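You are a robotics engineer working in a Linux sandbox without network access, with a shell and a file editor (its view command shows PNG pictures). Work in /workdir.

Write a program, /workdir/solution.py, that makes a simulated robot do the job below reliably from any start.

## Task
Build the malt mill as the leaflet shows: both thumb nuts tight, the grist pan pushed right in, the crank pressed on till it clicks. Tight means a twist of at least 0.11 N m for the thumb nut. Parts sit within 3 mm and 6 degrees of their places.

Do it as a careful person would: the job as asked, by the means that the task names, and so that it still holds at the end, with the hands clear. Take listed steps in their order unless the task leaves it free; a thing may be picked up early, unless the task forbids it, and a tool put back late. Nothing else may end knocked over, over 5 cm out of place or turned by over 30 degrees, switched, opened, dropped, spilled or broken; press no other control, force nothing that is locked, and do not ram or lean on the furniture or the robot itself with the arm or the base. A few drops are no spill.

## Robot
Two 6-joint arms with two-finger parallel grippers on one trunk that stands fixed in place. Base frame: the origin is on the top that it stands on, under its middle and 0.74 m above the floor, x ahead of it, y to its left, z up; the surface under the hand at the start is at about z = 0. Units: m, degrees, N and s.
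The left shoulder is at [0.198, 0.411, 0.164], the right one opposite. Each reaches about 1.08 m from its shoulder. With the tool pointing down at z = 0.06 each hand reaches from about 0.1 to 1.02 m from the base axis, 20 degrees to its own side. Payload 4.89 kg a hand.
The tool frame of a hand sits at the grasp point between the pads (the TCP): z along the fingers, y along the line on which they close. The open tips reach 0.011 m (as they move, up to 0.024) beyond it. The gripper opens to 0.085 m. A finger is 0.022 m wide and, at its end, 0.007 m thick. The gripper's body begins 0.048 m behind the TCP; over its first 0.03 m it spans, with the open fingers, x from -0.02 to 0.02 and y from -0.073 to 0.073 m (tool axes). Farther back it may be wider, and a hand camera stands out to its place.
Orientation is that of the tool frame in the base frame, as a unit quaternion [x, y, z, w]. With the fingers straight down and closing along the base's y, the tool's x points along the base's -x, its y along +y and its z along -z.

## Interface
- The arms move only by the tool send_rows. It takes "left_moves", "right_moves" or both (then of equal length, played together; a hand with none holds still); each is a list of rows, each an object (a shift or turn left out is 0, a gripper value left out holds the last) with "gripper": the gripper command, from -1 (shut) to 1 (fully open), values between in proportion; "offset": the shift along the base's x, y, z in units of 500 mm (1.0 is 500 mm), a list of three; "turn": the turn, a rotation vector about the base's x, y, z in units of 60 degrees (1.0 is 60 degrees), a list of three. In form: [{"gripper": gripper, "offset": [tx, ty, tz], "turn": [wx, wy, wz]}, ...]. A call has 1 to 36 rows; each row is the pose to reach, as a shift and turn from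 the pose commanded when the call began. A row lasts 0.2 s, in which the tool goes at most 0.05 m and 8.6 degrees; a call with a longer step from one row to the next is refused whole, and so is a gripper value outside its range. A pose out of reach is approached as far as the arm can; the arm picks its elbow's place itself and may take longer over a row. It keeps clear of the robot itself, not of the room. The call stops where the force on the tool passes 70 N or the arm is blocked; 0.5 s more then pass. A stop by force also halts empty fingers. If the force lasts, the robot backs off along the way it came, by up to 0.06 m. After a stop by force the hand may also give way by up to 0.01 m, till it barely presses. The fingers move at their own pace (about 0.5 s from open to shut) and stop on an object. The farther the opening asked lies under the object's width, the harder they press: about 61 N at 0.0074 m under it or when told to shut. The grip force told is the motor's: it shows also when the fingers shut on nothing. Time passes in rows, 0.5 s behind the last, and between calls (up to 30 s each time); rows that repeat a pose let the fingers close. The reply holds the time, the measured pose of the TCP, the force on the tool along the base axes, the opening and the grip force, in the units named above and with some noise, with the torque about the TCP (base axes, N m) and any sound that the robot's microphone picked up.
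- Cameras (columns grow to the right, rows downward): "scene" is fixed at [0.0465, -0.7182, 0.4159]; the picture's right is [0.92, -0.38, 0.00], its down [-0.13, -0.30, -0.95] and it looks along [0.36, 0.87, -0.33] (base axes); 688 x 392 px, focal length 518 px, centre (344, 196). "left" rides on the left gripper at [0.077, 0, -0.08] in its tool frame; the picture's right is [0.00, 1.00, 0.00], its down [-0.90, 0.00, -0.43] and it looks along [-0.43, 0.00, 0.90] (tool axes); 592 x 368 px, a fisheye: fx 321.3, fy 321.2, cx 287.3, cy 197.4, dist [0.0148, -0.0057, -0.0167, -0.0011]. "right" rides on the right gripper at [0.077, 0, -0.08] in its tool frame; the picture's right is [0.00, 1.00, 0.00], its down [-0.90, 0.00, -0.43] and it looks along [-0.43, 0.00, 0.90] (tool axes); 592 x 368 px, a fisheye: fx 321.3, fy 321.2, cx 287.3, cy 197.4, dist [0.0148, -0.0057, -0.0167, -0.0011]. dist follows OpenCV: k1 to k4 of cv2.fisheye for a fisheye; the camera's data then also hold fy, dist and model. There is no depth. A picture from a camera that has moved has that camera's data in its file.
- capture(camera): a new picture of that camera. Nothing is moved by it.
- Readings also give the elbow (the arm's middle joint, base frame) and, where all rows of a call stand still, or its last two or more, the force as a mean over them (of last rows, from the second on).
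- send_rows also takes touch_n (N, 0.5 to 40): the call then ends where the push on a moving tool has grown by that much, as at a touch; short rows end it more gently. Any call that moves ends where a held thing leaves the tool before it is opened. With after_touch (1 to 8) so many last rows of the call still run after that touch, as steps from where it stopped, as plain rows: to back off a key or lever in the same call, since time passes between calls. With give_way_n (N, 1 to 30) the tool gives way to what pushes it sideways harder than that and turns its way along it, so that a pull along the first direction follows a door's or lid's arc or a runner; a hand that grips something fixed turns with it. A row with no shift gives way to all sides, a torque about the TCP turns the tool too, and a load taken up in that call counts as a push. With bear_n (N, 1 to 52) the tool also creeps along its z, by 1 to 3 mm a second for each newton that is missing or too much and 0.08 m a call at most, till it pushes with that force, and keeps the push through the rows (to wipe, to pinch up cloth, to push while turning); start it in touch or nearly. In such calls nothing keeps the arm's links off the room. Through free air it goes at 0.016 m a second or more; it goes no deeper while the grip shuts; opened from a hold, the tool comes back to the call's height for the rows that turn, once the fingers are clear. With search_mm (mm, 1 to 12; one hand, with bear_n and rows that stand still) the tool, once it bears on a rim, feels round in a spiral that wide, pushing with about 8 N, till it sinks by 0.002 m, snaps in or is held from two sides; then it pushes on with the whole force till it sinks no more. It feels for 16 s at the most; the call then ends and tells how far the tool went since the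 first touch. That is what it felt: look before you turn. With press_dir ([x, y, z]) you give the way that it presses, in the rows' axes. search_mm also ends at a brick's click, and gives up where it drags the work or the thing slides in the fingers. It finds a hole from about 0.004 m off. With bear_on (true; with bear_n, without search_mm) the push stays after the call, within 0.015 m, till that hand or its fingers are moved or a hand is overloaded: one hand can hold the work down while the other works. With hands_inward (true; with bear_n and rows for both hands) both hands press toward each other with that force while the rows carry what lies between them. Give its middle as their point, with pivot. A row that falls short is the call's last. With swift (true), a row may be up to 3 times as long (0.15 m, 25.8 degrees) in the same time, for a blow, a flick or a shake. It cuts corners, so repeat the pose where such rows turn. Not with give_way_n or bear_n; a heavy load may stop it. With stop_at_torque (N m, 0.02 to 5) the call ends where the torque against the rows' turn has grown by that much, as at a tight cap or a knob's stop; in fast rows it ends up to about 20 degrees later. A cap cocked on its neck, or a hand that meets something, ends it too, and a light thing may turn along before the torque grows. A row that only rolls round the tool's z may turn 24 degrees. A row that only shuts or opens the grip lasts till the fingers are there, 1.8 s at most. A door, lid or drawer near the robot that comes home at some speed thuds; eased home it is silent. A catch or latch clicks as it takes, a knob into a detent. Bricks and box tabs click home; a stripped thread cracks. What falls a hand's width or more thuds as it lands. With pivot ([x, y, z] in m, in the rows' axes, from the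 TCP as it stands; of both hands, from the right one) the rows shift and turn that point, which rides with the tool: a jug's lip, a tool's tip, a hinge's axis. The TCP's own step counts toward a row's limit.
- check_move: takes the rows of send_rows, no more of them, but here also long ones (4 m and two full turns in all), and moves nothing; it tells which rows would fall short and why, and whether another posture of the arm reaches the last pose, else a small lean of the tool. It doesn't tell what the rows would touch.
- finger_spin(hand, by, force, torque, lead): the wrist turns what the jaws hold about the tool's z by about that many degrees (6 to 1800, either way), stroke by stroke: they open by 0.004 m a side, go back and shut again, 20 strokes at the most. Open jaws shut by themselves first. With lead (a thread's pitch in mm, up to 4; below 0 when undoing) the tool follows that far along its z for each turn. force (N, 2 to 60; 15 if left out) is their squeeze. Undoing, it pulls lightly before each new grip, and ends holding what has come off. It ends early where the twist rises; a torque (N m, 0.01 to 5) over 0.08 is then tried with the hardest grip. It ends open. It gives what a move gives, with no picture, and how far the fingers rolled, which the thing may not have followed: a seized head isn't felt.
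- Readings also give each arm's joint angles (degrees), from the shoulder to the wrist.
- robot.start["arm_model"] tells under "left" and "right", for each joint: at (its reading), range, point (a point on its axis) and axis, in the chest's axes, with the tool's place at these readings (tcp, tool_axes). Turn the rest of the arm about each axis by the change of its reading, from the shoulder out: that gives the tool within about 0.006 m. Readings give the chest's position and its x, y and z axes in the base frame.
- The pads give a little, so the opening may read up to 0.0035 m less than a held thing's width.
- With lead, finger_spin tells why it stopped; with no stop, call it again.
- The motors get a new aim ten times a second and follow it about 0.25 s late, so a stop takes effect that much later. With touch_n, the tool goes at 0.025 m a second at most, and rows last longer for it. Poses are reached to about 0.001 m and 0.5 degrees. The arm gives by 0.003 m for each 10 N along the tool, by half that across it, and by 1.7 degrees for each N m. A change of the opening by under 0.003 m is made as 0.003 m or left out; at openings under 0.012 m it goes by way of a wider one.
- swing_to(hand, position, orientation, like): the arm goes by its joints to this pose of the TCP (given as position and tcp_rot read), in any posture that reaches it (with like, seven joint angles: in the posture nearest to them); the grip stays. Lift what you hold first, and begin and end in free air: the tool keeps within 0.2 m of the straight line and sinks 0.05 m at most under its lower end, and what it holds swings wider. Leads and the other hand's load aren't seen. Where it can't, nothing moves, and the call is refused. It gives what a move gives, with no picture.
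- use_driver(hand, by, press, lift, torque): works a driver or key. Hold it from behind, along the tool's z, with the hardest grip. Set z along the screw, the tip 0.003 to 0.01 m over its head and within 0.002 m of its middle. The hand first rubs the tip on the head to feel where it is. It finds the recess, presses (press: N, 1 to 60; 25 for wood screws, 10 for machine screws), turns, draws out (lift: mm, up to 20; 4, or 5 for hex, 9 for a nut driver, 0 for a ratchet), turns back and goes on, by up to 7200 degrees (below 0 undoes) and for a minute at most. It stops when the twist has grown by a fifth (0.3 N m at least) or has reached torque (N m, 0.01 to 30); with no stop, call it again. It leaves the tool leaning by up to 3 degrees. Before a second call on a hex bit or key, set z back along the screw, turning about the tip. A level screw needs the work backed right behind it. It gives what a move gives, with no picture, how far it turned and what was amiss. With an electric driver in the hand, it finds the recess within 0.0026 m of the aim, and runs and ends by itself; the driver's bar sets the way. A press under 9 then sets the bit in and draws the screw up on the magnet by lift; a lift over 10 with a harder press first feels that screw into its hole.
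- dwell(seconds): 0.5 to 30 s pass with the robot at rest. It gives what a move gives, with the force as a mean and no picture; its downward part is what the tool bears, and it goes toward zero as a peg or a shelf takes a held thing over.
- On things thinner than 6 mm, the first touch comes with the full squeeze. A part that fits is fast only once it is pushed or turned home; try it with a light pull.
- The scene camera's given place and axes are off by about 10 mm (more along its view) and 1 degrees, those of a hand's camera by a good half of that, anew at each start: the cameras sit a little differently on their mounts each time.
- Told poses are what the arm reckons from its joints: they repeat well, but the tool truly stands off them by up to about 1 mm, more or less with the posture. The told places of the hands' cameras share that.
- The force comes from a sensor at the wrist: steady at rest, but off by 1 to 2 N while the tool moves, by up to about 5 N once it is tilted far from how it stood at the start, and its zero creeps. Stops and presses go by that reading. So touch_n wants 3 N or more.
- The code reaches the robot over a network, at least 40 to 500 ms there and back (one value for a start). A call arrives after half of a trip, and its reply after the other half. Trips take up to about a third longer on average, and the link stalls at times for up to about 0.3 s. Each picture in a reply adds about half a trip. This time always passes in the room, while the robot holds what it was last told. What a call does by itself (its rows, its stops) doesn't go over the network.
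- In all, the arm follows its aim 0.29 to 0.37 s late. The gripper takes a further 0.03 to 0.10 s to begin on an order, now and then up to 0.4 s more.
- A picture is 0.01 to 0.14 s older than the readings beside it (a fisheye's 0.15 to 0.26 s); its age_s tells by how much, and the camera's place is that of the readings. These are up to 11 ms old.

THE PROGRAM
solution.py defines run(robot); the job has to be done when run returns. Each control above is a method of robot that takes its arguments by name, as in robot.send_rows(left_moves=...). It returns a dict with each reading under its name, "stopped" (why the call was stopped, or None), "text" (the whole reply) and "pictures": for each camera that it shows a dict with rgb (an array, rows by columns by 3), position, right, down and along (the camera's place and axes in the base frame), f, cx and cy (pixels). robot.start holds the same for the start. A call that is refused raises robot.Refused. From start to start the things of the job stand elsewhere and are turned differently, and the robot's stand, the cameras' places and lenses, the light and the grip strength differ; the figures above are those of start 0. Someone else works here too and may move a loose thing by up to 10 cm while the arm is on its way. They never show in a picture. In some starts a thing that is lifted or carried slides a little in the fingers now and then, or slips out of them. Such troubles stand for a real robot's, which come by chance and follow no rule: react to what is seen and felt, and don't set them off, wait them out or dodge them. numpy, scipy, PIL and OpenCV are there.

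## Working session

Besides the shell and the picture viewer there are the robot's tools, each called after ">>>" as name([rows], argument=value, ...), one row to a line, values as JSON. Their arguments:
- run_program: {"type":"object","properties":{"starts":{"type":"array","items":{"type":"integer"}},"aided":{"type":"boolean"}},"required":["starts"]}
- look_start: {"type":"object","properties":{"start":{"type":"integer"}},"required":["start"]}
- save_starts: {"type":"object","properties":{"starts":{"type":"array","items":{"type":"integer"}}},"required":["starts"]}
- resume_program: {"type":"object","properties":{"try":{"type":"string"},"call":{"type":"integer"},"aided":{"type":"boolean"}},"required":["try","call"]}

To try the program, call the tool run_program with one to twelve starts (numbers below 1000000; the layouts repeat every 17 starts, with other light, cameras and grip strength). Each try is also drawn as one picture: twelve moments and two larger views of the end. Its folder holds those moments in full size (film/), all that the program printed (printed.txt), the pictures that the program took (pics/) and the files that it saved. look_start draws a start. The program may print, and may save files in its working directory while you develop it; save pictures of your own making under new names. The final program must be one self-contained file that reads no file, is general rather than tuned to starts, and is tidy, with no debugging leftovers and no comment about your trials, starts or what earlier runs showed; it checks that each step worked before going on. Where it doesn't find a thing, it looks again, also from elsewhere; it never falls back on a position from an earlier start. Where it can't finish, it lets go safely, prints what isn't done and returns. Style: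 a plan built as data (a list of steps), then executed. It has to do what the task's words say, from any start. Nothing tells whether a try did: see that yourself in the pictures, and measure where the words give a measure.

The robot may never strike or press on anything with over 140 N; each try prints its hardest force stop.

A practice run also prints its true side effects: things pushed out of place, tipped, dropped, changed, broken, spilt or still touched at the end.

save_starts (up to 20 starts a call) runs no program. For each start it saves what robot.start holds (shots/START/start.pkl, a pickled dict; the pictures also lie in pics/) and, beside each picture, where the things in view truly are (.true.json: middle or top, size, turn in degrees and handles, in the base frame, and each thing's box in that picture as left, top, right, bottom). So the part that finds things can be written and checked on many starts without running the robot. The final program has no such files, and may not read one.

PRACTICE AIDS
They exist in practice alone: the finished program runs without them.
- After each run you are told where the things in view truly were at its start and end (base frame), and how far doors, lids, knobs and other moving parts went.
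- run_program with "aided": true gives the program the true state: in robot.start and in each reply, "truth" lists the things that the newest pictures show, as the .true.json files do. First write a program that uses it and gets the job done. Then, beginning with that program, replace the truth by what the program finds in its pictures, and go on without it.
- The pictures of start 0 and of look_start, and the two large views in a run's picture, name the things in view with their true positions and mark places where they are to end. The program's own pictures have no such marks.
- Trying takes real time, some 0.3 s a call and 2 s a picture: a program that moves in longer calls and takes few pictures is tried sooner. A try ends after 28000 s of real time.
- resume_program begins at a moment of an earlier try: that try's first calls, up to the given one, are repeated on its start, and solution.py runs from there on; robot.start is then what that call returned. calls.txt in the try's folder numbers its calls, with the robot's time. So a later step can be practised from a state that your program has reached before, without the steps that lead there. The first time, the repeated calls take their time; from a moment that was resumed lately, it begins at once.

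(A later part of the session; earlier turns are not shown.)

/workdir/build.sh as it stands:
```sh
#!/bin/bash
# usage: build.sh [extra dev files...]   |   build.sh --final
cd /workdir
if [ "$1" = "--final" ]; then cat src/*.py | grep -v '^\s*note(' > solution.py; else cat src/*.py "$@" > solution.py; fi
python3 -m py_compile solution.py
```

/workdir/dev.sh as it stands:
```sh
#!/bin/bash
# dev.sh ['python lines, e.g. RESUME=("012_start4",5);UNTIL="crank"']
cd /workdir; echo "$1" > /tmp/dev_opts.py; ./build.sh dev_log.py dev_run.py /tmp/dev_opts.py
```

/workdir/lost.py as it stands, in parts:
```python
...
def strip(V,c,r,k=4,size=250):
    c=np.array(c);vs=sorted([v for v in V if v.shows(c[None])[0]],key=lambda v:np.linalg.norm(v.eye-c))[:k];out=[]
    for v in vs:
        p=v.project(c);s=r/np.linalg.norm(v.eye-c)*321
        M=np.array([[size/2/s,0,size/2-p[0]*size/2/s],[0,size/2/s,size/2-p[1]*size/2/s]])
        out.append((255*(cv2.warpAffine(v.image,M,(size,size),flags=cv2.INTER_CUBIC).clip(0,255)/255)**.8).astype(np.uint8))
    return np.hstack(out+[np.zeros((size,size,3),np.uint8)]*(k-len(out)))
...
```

View /workdir/runs/039_start56/film.png

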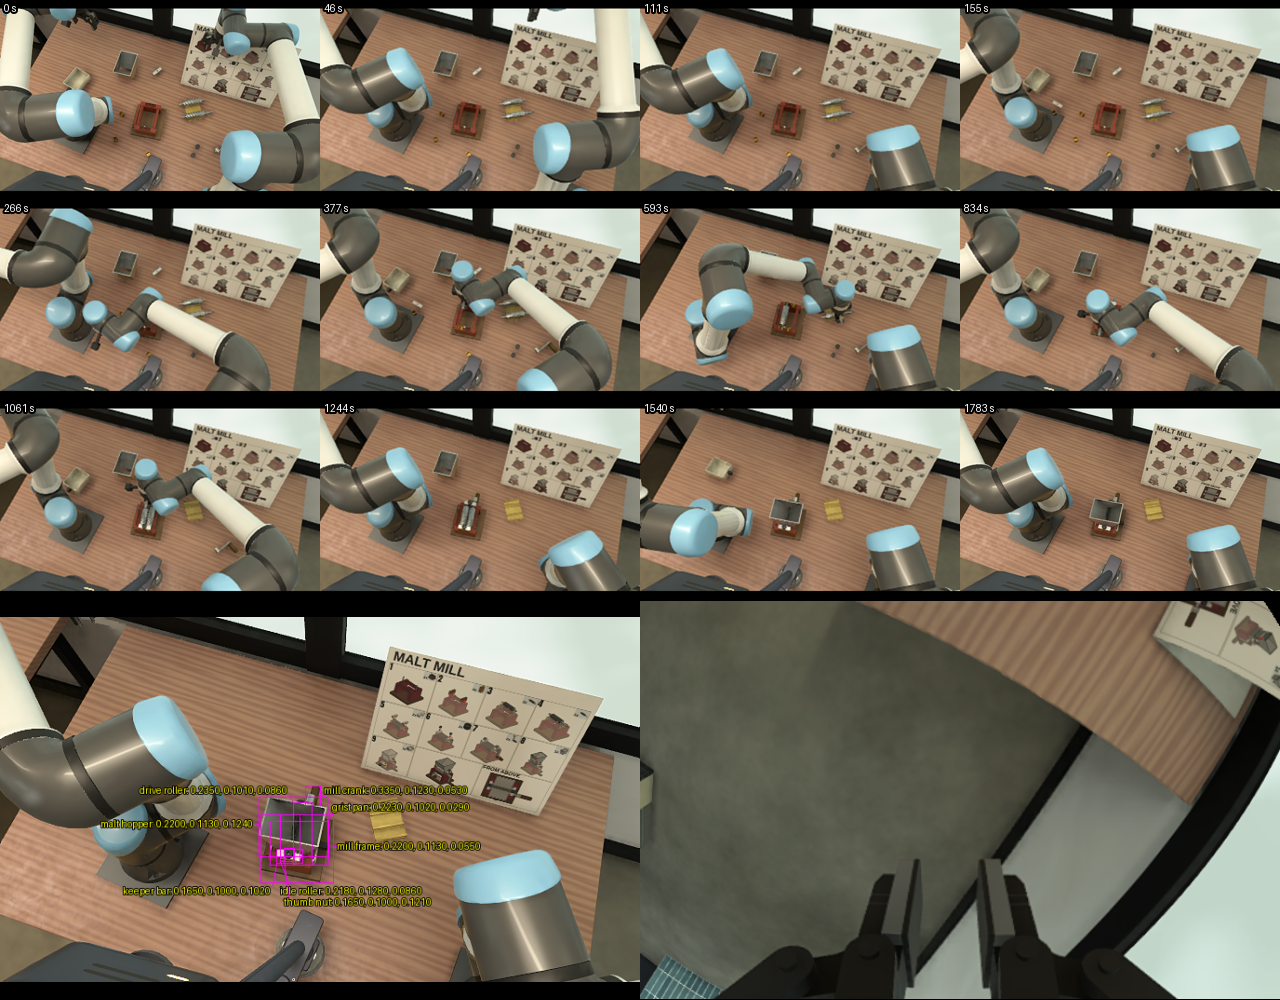

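```bash
cd /workdir && cat > ends.py <<'EOF'
# ends.py < text : lines "start F x y z yaw; kind x y z yaw; ..." (mm) -> offsets from the seats in the frame's axes
import sys,numpy as np
SEATS={'b':[(sx*57.4,sy*15.1,95.7) for sx in(1,-1) for sy in(1,-1)],'i':[(0,15.1,94.5)],'d':[(13,-15.1,94.5)],
'k':[(57.4,0,111.4),(-57.4,0,111.4)],'n':[(57.4,0,129.6),(-57.4,0,129.6)],'c':[(114.8,-15.1,61.6)],'h':[(0,0,133.2)],'p':[(0,-10.2,38.2)]}
for line in sys.stdin:
    if not line.strip(): continue
    items=[i.split() for i in line.split(';')];name=items[0][0];F=np.array(items[0][1:],float)
    a=np.radians(F[3]);R=np.array([[np.cos(a),-np.sin(a),0],[np.sin(a),np.cos(a),0],[0,0,1]])
    P=[(i[0],(np.array(i[1:4],float)-F[:3])@R,float(i[4]) if len(i)>4 else None) for i in items[1:]]
    def offs(s): return [min(((p-(np.array(S)-[0,0,64.2])*s) for S in SEATS[k]),key=np.linalg.norm) for k,p,y in P]
    s=min(np.arange(.94,1.06,.002),key=lambda s:sum((o**2).sum() for o in offs(s)))
    print(name,f'scale {s:.3f}',*[f"{k}:{np.linalg.norm(o):.1f}"+(f"/{(y-F[3]+45)%90-45:.0f}" if y is not None else '') for (k,p,y),o in zip(P,offs(s))])
EOF
python3 ends.py <<'EOF'
51 291 216 64 -12; d 299 199 95 -102; i 294 231 95 78; k 347 204 111 -12; k 234 227 111 167; h 291 215 133 -12; p 287 206 38 -11; n 347 204 130; n 235 227 130; c 400 178 62
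52 353 -83 62 -121; d 334 -85 94 148; k 384 -33 111 -124; k 323 -133 111 59; h 354 -83 133 -121; p 344 -77 36 -121; n 384 -33 130; c 280 -175 60
53 490 113 64 178; d 479 128 95 88; k 432 115 111 -1; h 489 114 133 -2; p 490 123 38 178; n 432 115 130; n 547 111 130; c 375 131 62
54 200 -55 63 -55; d 194 -74 95 -145; i 213 -46 95 35; k 165 -6 112 -57; k 234 -103 112 125; h 200 -56 135 125; p 191 -63 36 -56; n 166 -6 131; n 234 -104 131; c 255 -161 61
55 355 5 55 -101; d 337 -3 87 168; i 370 1 87 -11; k 343 -52 103 -101; k 366 62 103 -103; h 354 6 126 -102; p 344 7 29 -102; n 366 62 122; n 343 -52 122; c 316 -106 53
56 220 113 55 13; d 235 101 86 -77; i 218 128 86 103; k 165 100 102 -169; k 276 125 102 -167; h 220 113 124 -167; p 223 102 29 14; n 165 100 121; c 335 123 53
57 268 -28 56 -67; d 259 -46 86 -157; i 283 -23 86 23; k 291 -81 102 -66; k 245 24 102 112; h 268 -29 125 -67; p 259 -32 30 -66; n 291 -80 121; n 246 24 121; c 300 -139 54
58 160 -119 55 91; d 174 -108 85 1; i 145 -120 85 -179; k 161 -175 100 89; k 159 -64 100 91; h 160 -119 122 -89; p 170 -118 29 91; n 161 -174 119; n 159 -64 119; c 174 -8 53
59 374 -131 63 -167; d 359 -118 95 103; i 378 -146 95 -77; k 433 -117 112 -167; k 316 -143 112 -167; h 373 -130 135 -167; p 371 -120 35 -167; n 432 -117 131; n 316 -144 131; c 254 -142 61
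60 260 -159 63 -105; d 242 -167 94 165; i 275 -163 94 -15; k 274 -103 110 -104; k 246 -215 110 75; h 260 -159 133 -105; p 250 -155 37 -104; n 245 -215 129; n 274 -103 129; c 216 -267 61
EOF
head -c 1500 runs/039_start56/calls.txt
```

```text
51 scale 1.000 d:1.8/0 i:0.7/0 k:0.3/0 k:1.3/-1 h:1.0/0 p:1.9/1 n:0.6 n:1.1 c:0.9
52 scale 1.024 d:2.1/-1 k:1.1/-3 k:0.8/0 h:1.1/0 p:0.9/0 n:1.3 c:1.3
53 scale 1.004 d:1.7/0 k:0.6/1 h:1.4/0 p:0.4/0 n:0.5 n:0.7 c:1.4
54 scale 1.038 d:1.5/0 i:0.6/0 k:0.8/-2 k:0.8/0 h:1.1/0 p:2.0/-1 n:0.3 n:0.3 c:1.1
55 scale 1.020 d:2.4/-1 i:1.5/0 k:1.0/0 k:0.5/-2 h:1.5/-1 p:0.9/-1 n:0.6 n:1.0 c:1.9
56 scale 0.998 d:1.3/0 i:1.6/0 k:0.8/-2 k:0.9/0 h:0.1/0 p:1.3/1 n:1.1 c:1.2
57 scale 0.994 d:0.4/0 i:1.5/0 k:1.3/1 k:1.3/-1 h:1.1/0 p:0.4/1 n:0.9 n:0.6 c:1.4
58 scale 0.968 d:2.0/0 i:1.1/0 k:0.8/-2 k:0.9/0 h:0.2/0 p:1.2/0 n:0.9 n:0.9 c:1.5
59 scale 1.042 d:1.9/0 i:0.7/0 k:0.9/0 k:1.5/0 h:1.4/0 p:1.3/0 n:0.6 n:0.6 c:0.9
60 scale 1.008 d:0.9/0 i:0.5/0 k:1.1/1 k:1.1/0 h:0.4/0 p:1.4/1 n:0.1 n:1.0 c:0.9
1 2.1 s send_rows
2 4.9 s send_rows
3 9.7 s send_rows
4 17.5 s send_rows
5 17.6 s capture
6 20.7 s send_rows
7 27.0 s send_rows
8 27.1 s capture
9 30.0 s send_rows
10 30.1 s capture
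11 32.6 s send_rows
12 32.6 s capture
13 37.9 s send_rows
14 45.9 s send_rows
15 49.3 s send_rows
16 49.3 s capture
17 52.4 s send_rows
18 57.0 s send_rows
19 57.1 s capture
20 60.0 s send_rows
21 60.1 s capture
22 62.5 s send_rows
23 62.6 s capture
24 73.7 s send_rows
25 79.3 s send_rows
26 79.3 s capture
27 83.5 s send_rows
28 83.5 s capture
29 87.7 s send_rows
30 87.7 s capture
31 91.9 s send_rows
32 91.9 s capture
33 94.7 s send_rows
34 94.7 s capture
35 99.1 s send_rows
36 99.1 s capture
37 104.5 s send_rows
38 104.5 s capture
39 110.7 s send_rows
40 116.6 s send_rows
41 116.7 s capture
42 119.8 s send_rows
43 123.0 s send_rows
44 123.0 s capture
45 126.3 s send_rows
46 130.1 s send_rows
47 130.2 s capture
48 134.3 s send_rows
49 134.4 s capture
50 137.1 s send_rows
51 137.2 s capture
52 140.9 s send_rows
53 140.9 s capture
54 144.3 s send_rows
55 144.3 s capture
56 151.0 s send_rows
57 155.2 s send_rows
58 163.2 s send_rows
59 171.2 s send_rows
60 172.1 s send_rows
61 172.2 s capture
62 174.8 s send_rows
63 174.9 s capture
64 177.3 s send_rows
65 177.4 s capture
66 180.5 s send_rows
67 183.5 s send_rows
68 183.6 s capture
69 186.4 s send_rows
70 186.4 s capture
71 189.8 s send_rows
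72 189.8 s capture
73 198.0 s send_rows
74 199.1 s send_rows
75 207.3 s send_rows
76 213.0 s send_rows
77 213.1
```

View /workdir/runs/039_start53/film.png

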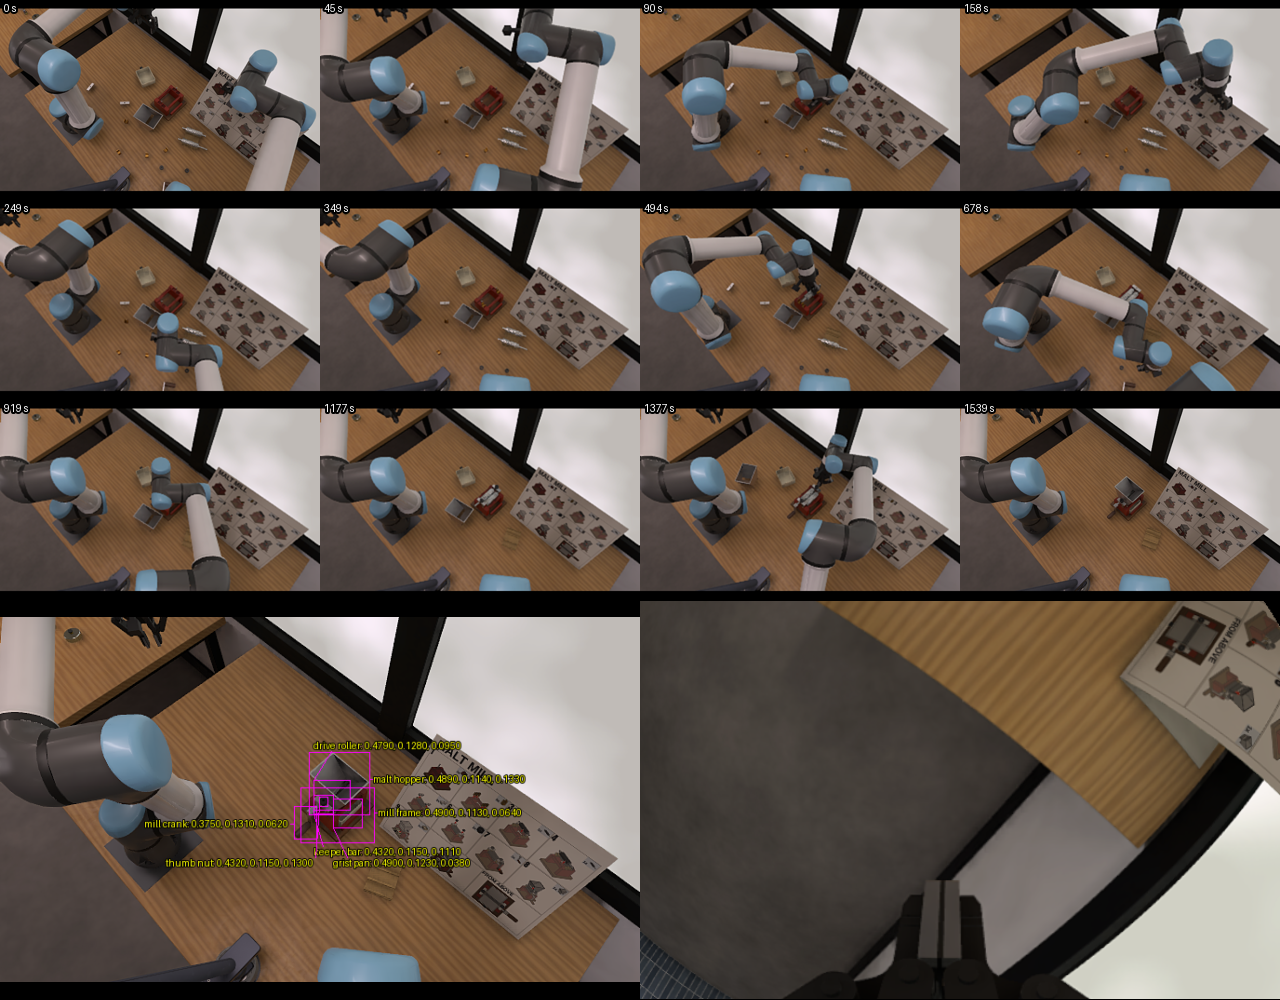

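```bash
cd /workdir && cat dev_log.py dev_run.py dev_drop.py ng.py off.py tr.sh nt.sh
```

```text
import pickle, time, traceback, warnings
warnings.filterwarnings('ignore','Gimbal')
LOG=[];TRACE=[];CHECK=[];T0=time.time();NCALL=[0]
def show(T): return np.r_[(T[:3,3]*1000).round(2),Rotation.from_matrix(T[:3,:3]).as_euler('xyz',degrees=True).round(2)].tolist()
KNOWN=('position','tcp_rot','contact_force','ft_torque','finger_gap','gripper_force','joint angles','elbow','mean force','chest','joints allow','arm_model','pictures','truth','stops so far','taken','head pan','since the first touch')
def _fmt(x):
    if isinstance(x,(float,np.floating,np.ndarray)): return str(np.round(x,3).tolist())
    if isinstance(x,(list,tuple)): return '['+','.join(_fmt(y) for y in x)+']'
    return str(x)
def note(*a): TRACE.append('   # '+' '.join(map(_fmt,a)))
def _plain(b): return None if b is None else (b.kind,b.pose.copy(),b.scale)
def _body(p): return None if p is None else MAST if p[0]=='mast' else Body(CRADLE if p[0]=='cradle' else SHAPES[p[0]],p[1].copy(),p[2],p[0])
def dump(job):
    b=job.bench
    return dict(table=b.table,unseen=b.unseen,wall=b.wall,area=None if b.area is None else (np.packbits(b.area),b.area.shape),frame=_plain(b.frame),mounted={k:_plain(v) for k,v in b.mounted.items()},loose=[_plain(x) for x in b.loose],fixtures=[_plain(x) for x in b.fixtures],held={h:_plain(x) for h,x in job.rig.held.items()},mounts={h:(m.told.copy(),m.error.copy(),dict(m.backdrops)) for h,m in job.rig.mounts.items()})
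def restore(bench,rig,c):
    bench.table,bench.unseen,bench.wall=c['table'],c['unseen'],c['wall'] if isinstance(c['wall'],tuple) else (X,c['wall'])
    if c['area']: bench.area=np.unpackbits(c['area'][0])[:np.prod(c['area'][1])].reshape(c['area'][1])>0
    bench.frame=_body(c['frame']);bench.mounted={k:_body(v) for k,v in c['mounted'].items()};bench.loose=list(map(_body,c['loose']));bench.fixtures=list(map(_body,c['fixtures']))
    for h,(t,e,bd) in c['mounts'].items(): m=rig.mounts[h];m.told,m.error,m.backdrops=t.copy(),e.copy(),dict(bd);rig.held[h]=_body(c['held'][h])
def checkpoint(job,name,setback=None):
    CHECK.append(dict(dump(job),state={k:v for k,v in job.rig.state.items() if k not in('pictures','truth','text','arm_model')},failed=list(job.planner.failed),name=name,call=NCALL[0],setback=setback and (type(setback).__name__,str(setback),getattr(setback,'kind',None),getattr(setback,'place',None))));TAG[0]=name
    return f'cp{len(CHECK)-1} call {NCALL[0]} real {time.time()-T0:.0f}'
def _wrap(job):
    rig=job.rig;inner=rig.call
    def call(control,**a):
        try: rep=inner(control,**a)
        except Slip: rep={k:v for k,v in rig.state.items() if 'stopped in' not in k and 'out of reach' not in k};TRACE.append('SLIP');record(control,a,rep);raise
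        record(control,a,rep);return rep
    def record(control,a,rep):
        NCALL[0]+=1;n=NCALL[0]
        if control=='capture':
            pic=dict(rep['pictures'][a['camera']]);pic['png']=cv2.imencode('.png',pic.pop('rgb'))[1].tobytes()
            LOG.append(dict(cam=a['camera'],pic=pic,tag=TAG[0],state={k:v for k,v in rig.state.items() if k not in('pictures','truth','text','arm_model')},truth=rep.get('truth'),job=dict(dump(job),area=None)))
            TRACE.append(f"{n} capture {a['camera']} [{len(LOG)-1}]")
        else:
            hs=[h for h in HANDS if h+'_moves' in a or a.get('hand')==h] or HANDS
            o={k:(len(v) if k.endswith('moves') else np.round(v,3).tolist() if isinstance(v,(list,float)) else v) for k,v in a.items()}
            x={k:v for k,v in rep.items() if not any(w in k for w in KNOWN) and k not in('t','text','stopped')}
            TRACE.append(f"{n} t{rep['t']} {control if control!='send_rows' else ''} {o} "+' '.join(f"{(np.array(rep[h+'_position'])*1e3).round(1).tolist()} F{rep[h+'_contact_force']} gap{rep[h+'_finger_gap']*1e3:.1f} g{rep[h+'_gripper_force']}" for h in hs)+(f" STOP {rep['stopped'][:110]}" if rep['stopped'] and not x else '')+(f' {x}' if x else ''))
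    rig.call=call
TAG=[''];JOBS=[]
def _save(robot):
    pickle.dump(dict(start={k:v for k,v in robot.start.items()},log=LOG,check=CHECK,end=dump(JOBS[0])),open('log.pkl','wb'))
    open('trace.txt','w').write('\n'.join(TRACE)+'\n');print('real %.0f'%(time.time()-T0))
def truth_bodies(truth,s=None):
    out=[]
    if s is None: s=[t for t in truth if t['name']=='mill frame'][0]['size'][0]/.1553
    for t in truth:
        n=t['name'];c=np.array(t['centre']);y=t['yaw'];foot=t['foot_top_z'][0]
        k={'mill frame':'frame','bronze bearing':'bearing','malt hopper':'hopper','grist pan':'pan','mill crank':'crank'}.get(n,n)
        if k not in SHAPES: continue
        T=shift(c[0],c[1],foot)@turn(Z,y);sc=s
        if k=='pan':T=T@shift(0,.0108*s,0)
        if 'roller' in k:T=shift(c)@turn(Z,y-90)@shift(-.013*s*(k[0]=='d'),0,0)
        if k=='crank':T=shift(c)@turn(Z,y-90)@shift(-.0366*s,-.033*s,0)@turn(X,90)
        if k=='leaflet':sc=t['size'][0]/.430;T=T@shift(0,-.0996*sc,0)
        out.append(Body(SHAPES[k],T,sc,k))
    return out
_run,_init,_persist=run,Job.__init__,Job.persist
RESUME=None;UNTIL=None
def _new(self,robot):
    global RESUME
    if robot.start['t']<1: RESUME=None
    if RESUME:
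        D=pickle.load(open(f'/workdir/runs/{RESUME[0]}/log.pkl','rb'));st=dict(D['start']);st.update({k:v for k,v in robot.start.items() if k!='pictures'});robot.start=st
    _init(self,robot);_wrap(self);JOBS.append(self)
    if RESUME:
        c=D['check'][RESUME[1]];restore(self.bench,self.rig,c);self.skip=c['name'];self.pending=c['setback'];NCALL[0]=c['call'];self.rig.call('dwell',seconds=.5)
def _pers(self,name,attempt):
    if getattr(self,'skip',name)!=name: return True
    self.__dict__.pop('skip',None);p=self.__dict__.pop('pending',None)
    if name==UNTIL: return False
    if p:
        todo=[Lost(*p[1:]) if p[0]=='Lost' else Setback(p[1])]
        def again():
            if todo: raise todo.pop()
            return attempt()
        return _persist(self,name,again)
    return _persist(self,name,attempt)
Job.__init__,Job.persist=_new,_pers
def run(robot):
    try: _run(robot)
    except Exception: print(traceback.format_exc()[-1500:])
    _save(robot)
# drops parts on purpose on their way to the seat, and lets the job recover them (nothing is mounted)
ARMED=[0];_travel,_follow=Rig.travel,Rig.follow
def _trav(self,hand,goal,gap=None,**o):
    if ARMED[0]==1 and self.held[hand]: ARMED[0]=2
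    try: _travel(self,hand,goal,gap,**o)
    finally: ARMED[0]=min(ARMED[0],1)
def _foll(self,hand,poses,gap=None,**o):
    if ARMED[0]!=2: return _follow(self,hand,poses,gap,**o)
    ARMED[0]=0;poses=list(poses);k=int(RNG.uniform(*WHERE)*len(poses));a=max(0,k-8)
    if a: _follow(self,hand,poses[:a])
    tw=[between(self.tool(hand),p) for p in (poses+poses[-1:]*3)[a:k+3]]
    self.call('send_rows',**{hand+'_moves':[dict(offset=(t[:3]/.5).tolist(),turn=(np.degrees(t[3:])/60).tolist(),**(gripper_row(self.gap(hand)+.025) if a+i>=k else {})) for i,t in enumerate(tw)]})
    note('DROPPED',self.held[hand].kind,f'{k}/{len(poses)}','in frame',(apply(inv(self.bench.frame.pose),self.loads()[0].middle)*1e3).round(),'pic',len(LOG))
    raise Slip('dropped on purpose')
Rig.travel,Rig.follow=_trav,_foll
WHERE=(.1,1.);LIMIT=3600
P={'bearing':.25,'idle roller':.4,'drive roller':.4,'keeper bar':.5,'thumb nut':.5,'crank':.9,'hopper':.9,'pan':.9}
RNG=np.random.default_rng(int(time.time()*1e6)%10**9);SEEN=set();_move=Job.move
def _mv(self,tr):
    if time.time()-T0>LIMIT: raise Missing('time','pan',np.zeros(3))
    ARMED[0]=int(bool(tr.step and tr.step.lift and tr.step.name not in SEEN and RNG.uniform()<P[tr.step.kind]))
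    if tr.step: SEEN.add(tr.step.name)
    try: _move(self,tr)
    finally: ARMED[0]=0
Job.move=_mv
_run0=_run
def _run(robot):
    import io,contextlib,collections
    with contextlib.redirect_stdout(io.StringIO()) as f: _run0(robot)
    L=f.getvalue().splitlines()
    print('drops:',[l.split(':')[0][:16] for l in L if 'on purpose' in l],dict(collections.Counter(l for l in L if 'on purpose' not in l)))
# ng.py RUN.. : state at the first 'no grasp' setback, and the last pictures
import sys;sys.path.insert(0,'/workdir')
from off import *
def first(run,what='no grasp'):
    D=pickle.load(open(f'/workdir/runs/{run}/log.pkl','rb'))
    k=next(i for i,c in enumerate(D['check']) if c['setback'] and what in c['setback'][1]);name=D['check'][k]['name'];del D
    job=at_pic(run,('check',k));job.k=k;job.step=[s for s in PLAN if s.name==name][0]
    L=open(f'/workdir/runs/{run}/trace.txt').read().split('\n');i=next(i for i,l in enumerate(L) if f' cp{k} ' in l)
    job.pics=[int(l.split('[')[1][:-1]) for l in L[:i] if 'capture' in l][-2:]
    ins=[l for l in L[:i] if 'inspected '+job.step.kind in l][-1];p=np.array(eval(ins[ins.index('['):ins.index(']')+1]))[:3]*MM
    job.part=min(job.bench.loose,key=lambda b:np.linalg.norm(b.pose[:3,3]-p));job.ins=ins
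    return job
if __name__=='__main__':
    ims=[]
    for run in sys.argv[1:]:
        job=first(run);b=job.bench;print(run,'cp',job.k,job.ins[4:200],'in frame',(apply(inv(b.frame.pose),job.part.middle)*1e3).round(),'wall',b.off_wall(job.part.middle).round(3))
        ims.append(np.hstack([cv2.imdecode(np.frombuffer(job.D['log'][i]['pic']['png'],np.uint8),1)[40:330,90:500] for i in job.pics]));del job
    wr('/workdir/v/a.png',np.vstack(ims))
# offline helpers: exec the sources, load logs, draw overlays
import sys,pickle,time,glob,json
for f in sorted(glob.glob('/workdir/src/*.py')): exec(compile(open(f).read(),f,'exec'))
exec(open('/workdir/dev_log.py').read())
sys.path.insert(0,'/workdir')
from tools import wr,tile
def load(path,which=None):
    if not path.endswith('.pkl'): path=f'/workdir/runs/{path}/log.pkl'
    D=pickle.load(open(path,'rb'))
    class R: start=D['start']
    bench=Bench();rig=Rig(R,bench);V=[]
    for i,e in enumerate(D['log']):
        if which is not None and i not in which: V.append(None);continue
        pic=dict(e['pic'])
        if 'png' in pic: pic['rgb']=cv2.imdecode(np.frombuffer(pic['png'],np.uint8),1)
        if 'job' in e: restore(bench,rig,e['job'])
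        rig.state.update(e['state']);rig.call=lambda c,**k:dict(pictures={e['cam']:pic})
        v=rig.capture(e['cam']);v.tag=e['tag'];v.hand=e['cam'];v.e=e;v.read=rig.tool(e['cam']);V.append(v)
    if 'end' in D: restore(bench,rig,D['end'])
    for h,m in D.get('mounts',{}).items(): rig.mounts[h].error=m
    return D,rig,V
def all_truth(D,upto=None):
    T={}
    for tr in [D['start'].get('truth') or []]+[e['truth'] or [] for e in D['log'][:upto]]:
        for t in tr:
            T[(t['name'],tuple(np.round(np.array(t['centre'][:2])/.004)))]=t
    return list(T.values())
def overlay(view,bodies,z=3,pad=12,reach=1.5,raw=False,others=()):
    E=[Outline(b,view,[o for o in bodies if o is not b]+list(others)) for b in bodies]
    px=np.vstack([e.pixels for e in E])
    if not len(px): return np.zeros((10,10,3),np.uint8)
    lo=np.maximum(px.min(0)-pad,0).astype(int); hi=(px.max(0)+pad).astype(int)
    im=view.image[lo[1]:hi[1],lo[0]:hi[0]]
    if z>20: z=z/max(im.shape[:2])
    im=cv2.resize(im,None,fx=z,fy=z,interpolation=cv2.INTER_CUBIC); im=(255*(np.clip(im,0,255)/255)**.75).astype(np.uint8)
    if raw: return im
    for e in E:
        o,c=e.nearest(reach)
        for p,oo,cc in zip(e.pixels,o,c):
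            q=((p-lo+.5)*z-.5)*16
            cv2.circle(im,(int(q[0]),int(q[1])),14,(0,255,0) if cc>.3 and abs(oo)<.7 else (0,80,255),-1,cv2.LINE_AA,4)
    return im
body_of=_body
def at_pic(run,i):
    D=pickle.load(open(f'/workdir/runs/{run}/log.pkl','rb'))
    class R: start=D['start']
    job=Job(R);restore(job.bench,job.rig,D['end']);e=D['log'][i] if isinstance(i,int) else D[i[0]][i[1]]
    restore(job.bench,job.rig,e.get('job',e));job.rig.state.update(e['state']);job.D=D
    return job
def put(rig,hand,q):
    T=rig.arms[hand].tool(q)[0];rig.state[hand+'_joint angles']=np.insert(np.ravel(q),2,0);rig.state[hand+'_position']=T[:3,3];rig.state[hand+'_tcp_rot']=Rotation.from_matrix(T[:3,:3]).as_quat()
def why(rig,hand,q,gap=None,load=None):
    q=np.atleast_2d(q)
    if np.isnan(q).any(): return 'NaN'
    c,r=rig.arm_spheres(hand,q,loaded_hand(rig.gap(hand) if gap is None else gap,load));c,r=c[0,SHOULDER:],r[SHOULDER:]
    o={'self':(rig.off_itself(hand,q,load)[0],0),'table':((c[:,2]-r-rig.bench.table).min(),0),'wall':((rig.bench.off_wall(c)-r).min(),0)}
    for k,b in enumerate(rig.bench.things()+rig.plates): g=b.clearance(c,r);o[f'{b.kind}{k}']=(g.min(),g.argmin()+SHOULDER)
    return f'q{q[0].round().astype(int).tolist()} '+' '.join(f'{k}:{v[0]*1e3:.0f}@{v[1]}' for k,v in o.items() if v[0]<.025)
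#!/bin/bash
# tr.sh run from-pattern to-pattern
sed -n "/$2/,/${3:-XXXX}/p" runs/$1/trace.txt | sed "s/'left_moves'/L/;s/'right_moves'/R/;s/the force on the tool changed by as much as was asked/TOUCH/;s/; the commanded pose now lies on the row's line, as far along as the tool got//;s/; the commanded pose is now the measured one/ CM/;s/stopped in row/row/;s/ hand)/)/;s/'//g;s/, /,/g;s/head pan,tilt: [^]]*]//" | grep -v " candidate " | cut -c1-${4:-260}
#!/bin/bash
# nt.sh RUN [from] [to] [width]: notes only
sed -n "/${2:-cp0}/,/${3:-XXXX}/p" runs/$1/trace.txt | grep '#\|SLIP' | grep -v ' candidate ' | sed 's/   # //;s/, /,/g;s/\([0-9]\.[0-9][0-9][0-9]\)[0-9]*/\1/g' | sed 's/^stock.*missing/stock missing/' | cut -c1-${4:-200}
```

```bash
cd /workdir && ./dev.sh ''
```

```text
(no output)
```

>>> run_program(starts=[53,56,57,60], aided=true)

```text
start 53: the program ran to its end; ended at 1566 s after 559 calls; force stops 0; side effects: none; picture: runs/040_start53/film.png
truly, at the start (base frame, m): mill frame middle [0.49, 0.113, 0.064], turned 178.0 degrees; bronze bearing middle [0.103, 0.113, 0.016], turned -10.0 degrees; bronze bearing middle [0.191, -0.005, 0.016], turned 129.0 degrees; bronze bearing middle [0.246, 0.21, 0.016], turned -149.0 degrees; bronze bearing middle [0.278, -0.058, 0.016], turned 81.0 degrees; drive roller middle [0.396, -0.139, 0.02], turned 22.0 degrees; idle roller middle [0.453, -0.103, 0.02], turned 22.0 degrees; keeper bar middle [0.25, 0.53, 0.01], turned 103.0 degrees; keeper bar middle [0.317, 0.299, 0.01], turned -135.0 degrees; malt hopper middle [0.331, 0.117, 0.051], turned 10.0 degrees; grist pan middle [0.529, 0.345, 0.02], turned 158.0 degrees; thumb nut middle [0.199, -0.101, 0.008], turned 60.0 degrees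; thumb nut middle [0.276, -0.203, 0.008], turned 79.0 degrees; mill crank middle [0.135, -0.196, 0.01], turned 33.0 degrees; leaflet middle [0.632, -0.24, 0.143], turned -90.0 degrees; roller cradle middle [0.423, -0.115, 0.005], turned -69.0 degrees
truly, at the end (base frame, m): mill frame middle [0.49, 0.112, 0.064], turned 178.0 degrees; drive roller middle [0.479, 0.128, 0.095], turned 88.0 degrees; idle roller middle [0.489, 0.097, 0.095], turned -92.0 degrees; keeper bar middle [0.432, 0.114, 0.111], turned 179.0 degrees; malt hopper middle [0.489, 0.112, 0.133], turned -2.0 degrees; grist pan middle [0.49, 0.123, 0.038], turned 178.0 degrees; thumb nut middle [0.432, 0.114, 0.13], turned 17.0 degrees; thumb nut middle [0.547, 0.11, 0.13], turned 68.0 degrees; mill crank middle [0.376, 0.131, 0.062], turned -81.0 degrees
drive roller: the frame seems to have been moved
right keeper bar: the keeper bar seems to have been moved
right keeper bar: the keeper bar isn't where it was seen
The malt mill is built.
real 1611

start 56: the program ran to its end; ended at 1688 s after 578 calls; force stops 0; side effects: none; picture: runs/040_start56/film.png
truly, at the start (base frame, m): mill frame middle [0.223, 0.113, 0.055], turned 13.0 degrees; bronze bearing middle [0.081, 0.047, 0.008], turned -28.0 degrees; bronze bearing middle [0.202, 0.247, 0.008], turned 165.0 degrees; bronze bearing middle [0.079, 0.216, 0.008], turned 121.0 degrees; bronze bearing middle [0.151, 0.371, 0.008], turned 145.0 degrees; drive roller middle [0.351, -0.088, 0.012], turned 35.0 degrees; idle roller middle [0.399, -0.039, 0.012], turned -145.0 degrees; keeper bar middle [0.485, 0.189, 0.002], turned -114.0 degrees; keeper bar middle [0.197, 0.38, 0.002], turned -5.0 degrees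; malt hopper middle [0.422, 0.33, 0.042], turned -81.0 degrees; grist pan middle [0.256, 0.54, 0.012], turned -98.0 degrees; thumb nut middle [0.209, -0.145, 0.0], turned -84.0 degrees; thumb nut middle [0.164, -0.141, 0.0], turned 56.0 degrees; mill crank middle [0.247, -0.27, 0.002], turned -28.0 degrees; leaflet middle [0.607, -0.157, 0.135], turned -83.0 degrees; roller cradle middle [0.371, -0.058, -0.003], turned -55.0 degrees
truly, at the end (base frame, m): mill frame middle [0.221, 0.113, 0.055], turned 12.0 degrees; bronze bearing middle [0.162, 0.116, 0.086], turned -168.0 degrees; drive roller middle [0.235, 0.1, 0.086], turned -78.0 degrees; idle roller middle [0.219, 0.128, 0.086], turned 102.0 degrees; keeper bar middle [0.165, 0.101, 0.102], turned -170.0 degrees; malt hopper middle [0.22, 0.112, 0.124], turned -168.0 degrees; grist pan middle [0.256, 0.54, 0.012], turned -98.0 degrees; thumb nut middle [0.165, 0.101, 0.121], turned 2.0 degrees; mill crank middle [0.335, 0.121, 0.053], turned -91.0 degrees
right keeper bar: a part slipped out of the fingers
grist pan into the frame's mouth: no grasp fits the pan
grist pan into the frame's mouth: no grasp fits the pan
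grist pan into the frame's mouth: no grasp fits the pan
grist pan into the frame's mouth: no grasp fits the pan
grist pan into the frame's mouth: no grasp fits the pan
grist pan into the frame's mouth: no grasp fits the pan
grist pan into the frame's mouth: no grasp fits the pan
grist pan into the frame's mouth: no grasp fits the pan
grist pan into the frame's mouth: no grasp fits the pan
grist pan into the frame's mouth: no grasp fits the pan
grist pan into the frame's mouth: no grasp fits the pan
grist pan into the frame's mouth: no grasp fits the pan
grist pan into the frame's mouth: no grasp fits the pan
grist pan into the frame's mouth: no grasp fits the pan
grist pan into the frame's mouth: no grasp fits the pan
grist pan into the frame's mouth: no grasp fits the pan
grist pan into the frame's mouth: no grasp fits the pan
grist pan into the frame's mouth: no grasp fits the pan
grist pan into the frame's mouth: no grasp fits the pan
grist pan into the frame's mouth: no grasp fits the pan
grist pan into the frame's mouth: no grasp fits the pan
grist pan into the frame's mouth: no grasp fits the pan
grist pan into the frame's mouth: no grasp fits the pan
grist pan into the frame's mouth: no grasp fits the pan
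Not done: grist pan into the frame's mouth, grist pan right in
real 1863

start 57: the program ran to its end; ended at 1634 s after 521 calls; force stops 0; side effects: none; picture: runs/040_start57/film.png
truly, at the start (base frame, m): mill frame middle [0.274, -0.03, 0.056], turned -77.0 degrees; bronze bearing middle [0.099, -0.011, 0.008], turned -91.0 degrees; bronze bearing middle [0.091, 0.107, 0.008], turned 126.0 degrees; bronze bearing middle [0.337, 0.189, 0.008], turned 149.0 degrees; bronze bearing middle [0.162, -0.048, 0.008], turned -112.0 degrees; drive roller middle [0.431, -0.225, 0.012], turned -18.0 degrees; idle roller middle [0.499, -0.234, 0.012], turned 162.0 degrees; keeper bar middle [0.306, 0.3, 0.002], turned -61.0 degrees; keeper bar middle [0.515, 0.003, 0.002], turned 47.0 degrees; malt hopper middle [0.255, 0.175, 0.043], turned 8.0 degrees; grist pan middle [0.589, 0.324, 0.012], turned -91.0 degrees; thumb nut middle [0.186, -0.229, 0.0], turned 30.0 degrees; thumb nut middle [0.312, -0.285, 0.0], turned 125.0 degrees; mill crank middle [0.213, -0.302, 0.003], turned 4.0 degrees; leaflet middle [0.666, -0.301, 0.123], turned -88.0 degrees; roller cradle middle [0.467, -0.224, -0.003], turned -108.0 degrees
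truly, at the end (base frame, m): mill frame middle [0.267, -0.027, 0.056], turned -61.0 degrees; bronze bearing middle [0.226, 0.016, 0.086], turned 119.0 degrees; bronze bearing middle [0.253, 0.03, 0.086], turned -61.0 degrees; bronze bearing middle [0.281, -0.084, 0.086], turned -61.0 degrees; bronze bearing middle [0.307, -0.07, 0.086], turned 118.0 degrees; drive roller middle [0.26, -0.045, 0.086], turned -151.0 degrees; idle roller middle [0.28, -0.021, 0.086], turned 28.0 degrees; keeper bar middle [0.294, -0.078, 0.102], turned -61.0 degrees; keeper bar middle [0.24, 0.023, 0.102], turned 118.0 degrees; malt hopper middle [0.266, -0.027, 0.125], turned -61.0 degrees; grist pan middle [0.257, -0.032, 0.03], turned -61.0 degrees; thumb nut middle [0.294, -0.077, 0.121], turned -162.0 degrees; thumb nut middle [0.24, 0.023, 0.121], turned -145.0 degrees; mill crank middle [0.309, -0.135, 0.054], turned 168.0 degrees
right keeper bar: the fingers didn't close on the keeper bar as they should
right keeper bar: the keeper bar isn't where it was seen
The malt mill is built.
real 1675

start 60: the program ran to its end; ended at 1721 s after 558 calls; force stops 0; side effects: none; picture: runs/040_start60/film.png
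truly, at the start (base frame, m): mill frame middle [0.263, -0.158, 0.063], turned -86.0 degrees; bronze bearing middle [0.07, 0.049, 0.015], turned -74.0 degrees; bronze bearing middle [0.3, -0.014, 0.015], turned -126.0 degrees; bronze bearing middle [0.244, 0.068, 0.015], turned -121.0 degrees; bronze bearing middle [0.188, 0.018, 0.015], turned -125.0 degrees; drive roller middle [0.285, -0.397, 0.019], turned 11.0 degrees; idle roller middle [0.349, -0.37, 0.019], turned -169.0 degrees; keeper bar middle [0.362, 0.284, 0.009], turned 21.0 degrees; keeper bar middle [0.169, 0.196, 0.009], turned -132.0 degrees; malt hopper middle [0.41, -0.013, 0.05], turned -175.0 degrees; grist pan middle [0.366, 0.152, 0.019], turned -139.0 degrees; thumb nut middle [0.163, -0.346, 0.007], turned -22.0 degrees; thumb nut middle [0.151, -0.301, 0.007], turned 172.0 degrees; mill crank middle [0.165, -0.503, 0.009], turned -25.0 degrees; leaflet middle [0.528, -0.414, 0.138], turned -84.0 degrees; roller cradle middle [0.316, -0.377, 0.004], turned -79.0 degrees
truly, at the end (base frame, m): mill frame middle [0.262, -0.158, 0.063], turned -104.0 degrees; bronze bearing middle [0.262, -0.098, 0.094], turned -104.0 degrees; bronze bearing middle [0.291, -0.106, 0.094], turned -105.0 degrees; drive roller middle [0.245, -0.166, 0.094], turned 166.0 degrees; idle roller middle [0.277, -0.162, 0.094], turned -14.0 degrees; keeper bar middle [0.276, -0.102, 0.11], turned -104.0 degrees; keeper bar middle [0.248, -0.213, 0.11], turned 76.0 degrees; malt hopper middle [0.262, -0.158, 0.133], turned -104.0 degrees; grist pan middle [0.251, -0.156, 0.037], turned -105.0 degrees; thumb nut middle [0.248, -0.214, 0.129], turned 44.0 degrees; thumb nut middle [0.277, -0.102, 0.129], turned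 -158.0 degrees; mill crank middle [0.219, -0.266, 0.061], turned 163.0 degrees; leaflet middle [0.528, -0.414, 0.138], turned -84.0 degrees
The malt mill is built.
real 1659
```

```bash
cd /workdir; python3 ng.py 040_start56; ./nt.sh 040_start56 "== hopper" "cp19" 220 | head -40; ./nt.sh 040_start56 "== making room" "cp2 " 220 | head
```

```text
040_start56 cp 17  inspected pan [267.1,538.78,32.71,180.0,0.0,81.63] moved [0.001,0.075] [0.434, 0.414, 0.378, 0.349, 0.098, 0.348, 0.211, 0.031, 0.041, 0.078, 0.04, 0.346, 0.11, 0.105, 0.071, 0.038, 0.104, 0.029, in frame [124. 411.  20.] wall 0.383
== hopper cp15 call 456 real 1371
inspected hopper [421.37,329.4,-7.69,0.0,0.0,99.21] moved [0.0,0.015] [0.517,0.516] 0.967
transfer hopper left hopper 0.549 tilt 0.0 0.0 
seen [0.09,0.39,0.0,0.0,0.0,0.39] 0.466 0.990
held [0.3,0.75,-0.92,0.2,-0.28,0.04] 0.424 gap 2.9 2.766
load [-0.06,0.04,0.35,-0.01,0.01,0.01] 0.425 0.427 
frame [-1.42,0.67,0.3,0.0,0.0,-0.07] 0.381
load [-0.03,-0.03,0.25,0.01,-0.01,0.02] 0.422 0.422 
frame [0.14,-0.12,0.05,0.0,0.0,-0.04] 0.383
off [0.69,-0.49,0.22]
off [0.69,-0.49,0.22]
frame [0.03,0.33,-0.33,0.0,0.0,-0.08] 0.306
seated hopper 1 [-0.13,-0.32,0.12,0.09,0.36,0.08] [-0.63,-1.16,0.37,-0.26,0.69,0.06] [0.399,0.42]
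checked  
== grist pan into the frame's mouth cp16 call 478 real 1423
inspected pan [267.1,538.78,32.71,180.0,0.0,81.63] moved [0.001,0.075] [0.434,0.414,0.378,0.349,0.098,0.348,0.211,0.031,0.041,0.078,0.04,0.346,0.11,0.105,0.071,0.038,0.104,0.029,0.104,0.05,0.106,0.107,0.088,0.066,0.066,0
SETBACK no grasp fits the pan
== grist pan into the frame's mouth cp17 call 484 real 1445
inspected pan [266.87,538.74,32.71,180.0,0.0,81.69] moved [0.0,0.057] [0.427,0.406,0.397,0.427,0.096,0.397,0.221,0.036,0.399,0.401,0.125,0.134,0.068,0.068,0.098,0.038,0.043,0.043,0.098,0.112,0.117,0.086,0.1,0.07,0.071,0.
SETBACK no grasp fits the pan
== grist pan into the frame's mouth cp18 call 488 real 1463
inspected pan [266.98,538.85,32.71,180.0,0.0,81.65] moved [0.0,0.037] [0.432,0.407,0.341,0.365,0.096,0.342,0.176,0.103,0.12,0.341,0.339,0.064,0.095,0.055,0.059,0.038,0.04,0.096,0.035,0.058,0.114,0.097,0.096,0.063,0.063,0
SETBACK no grasp fits the pan
== grist pan into the frame's mouth cp19 call 492 real 1481
== making room round the frame cp1 call 88 real 226
== rear left bearing cp2 call 88 real 230
```

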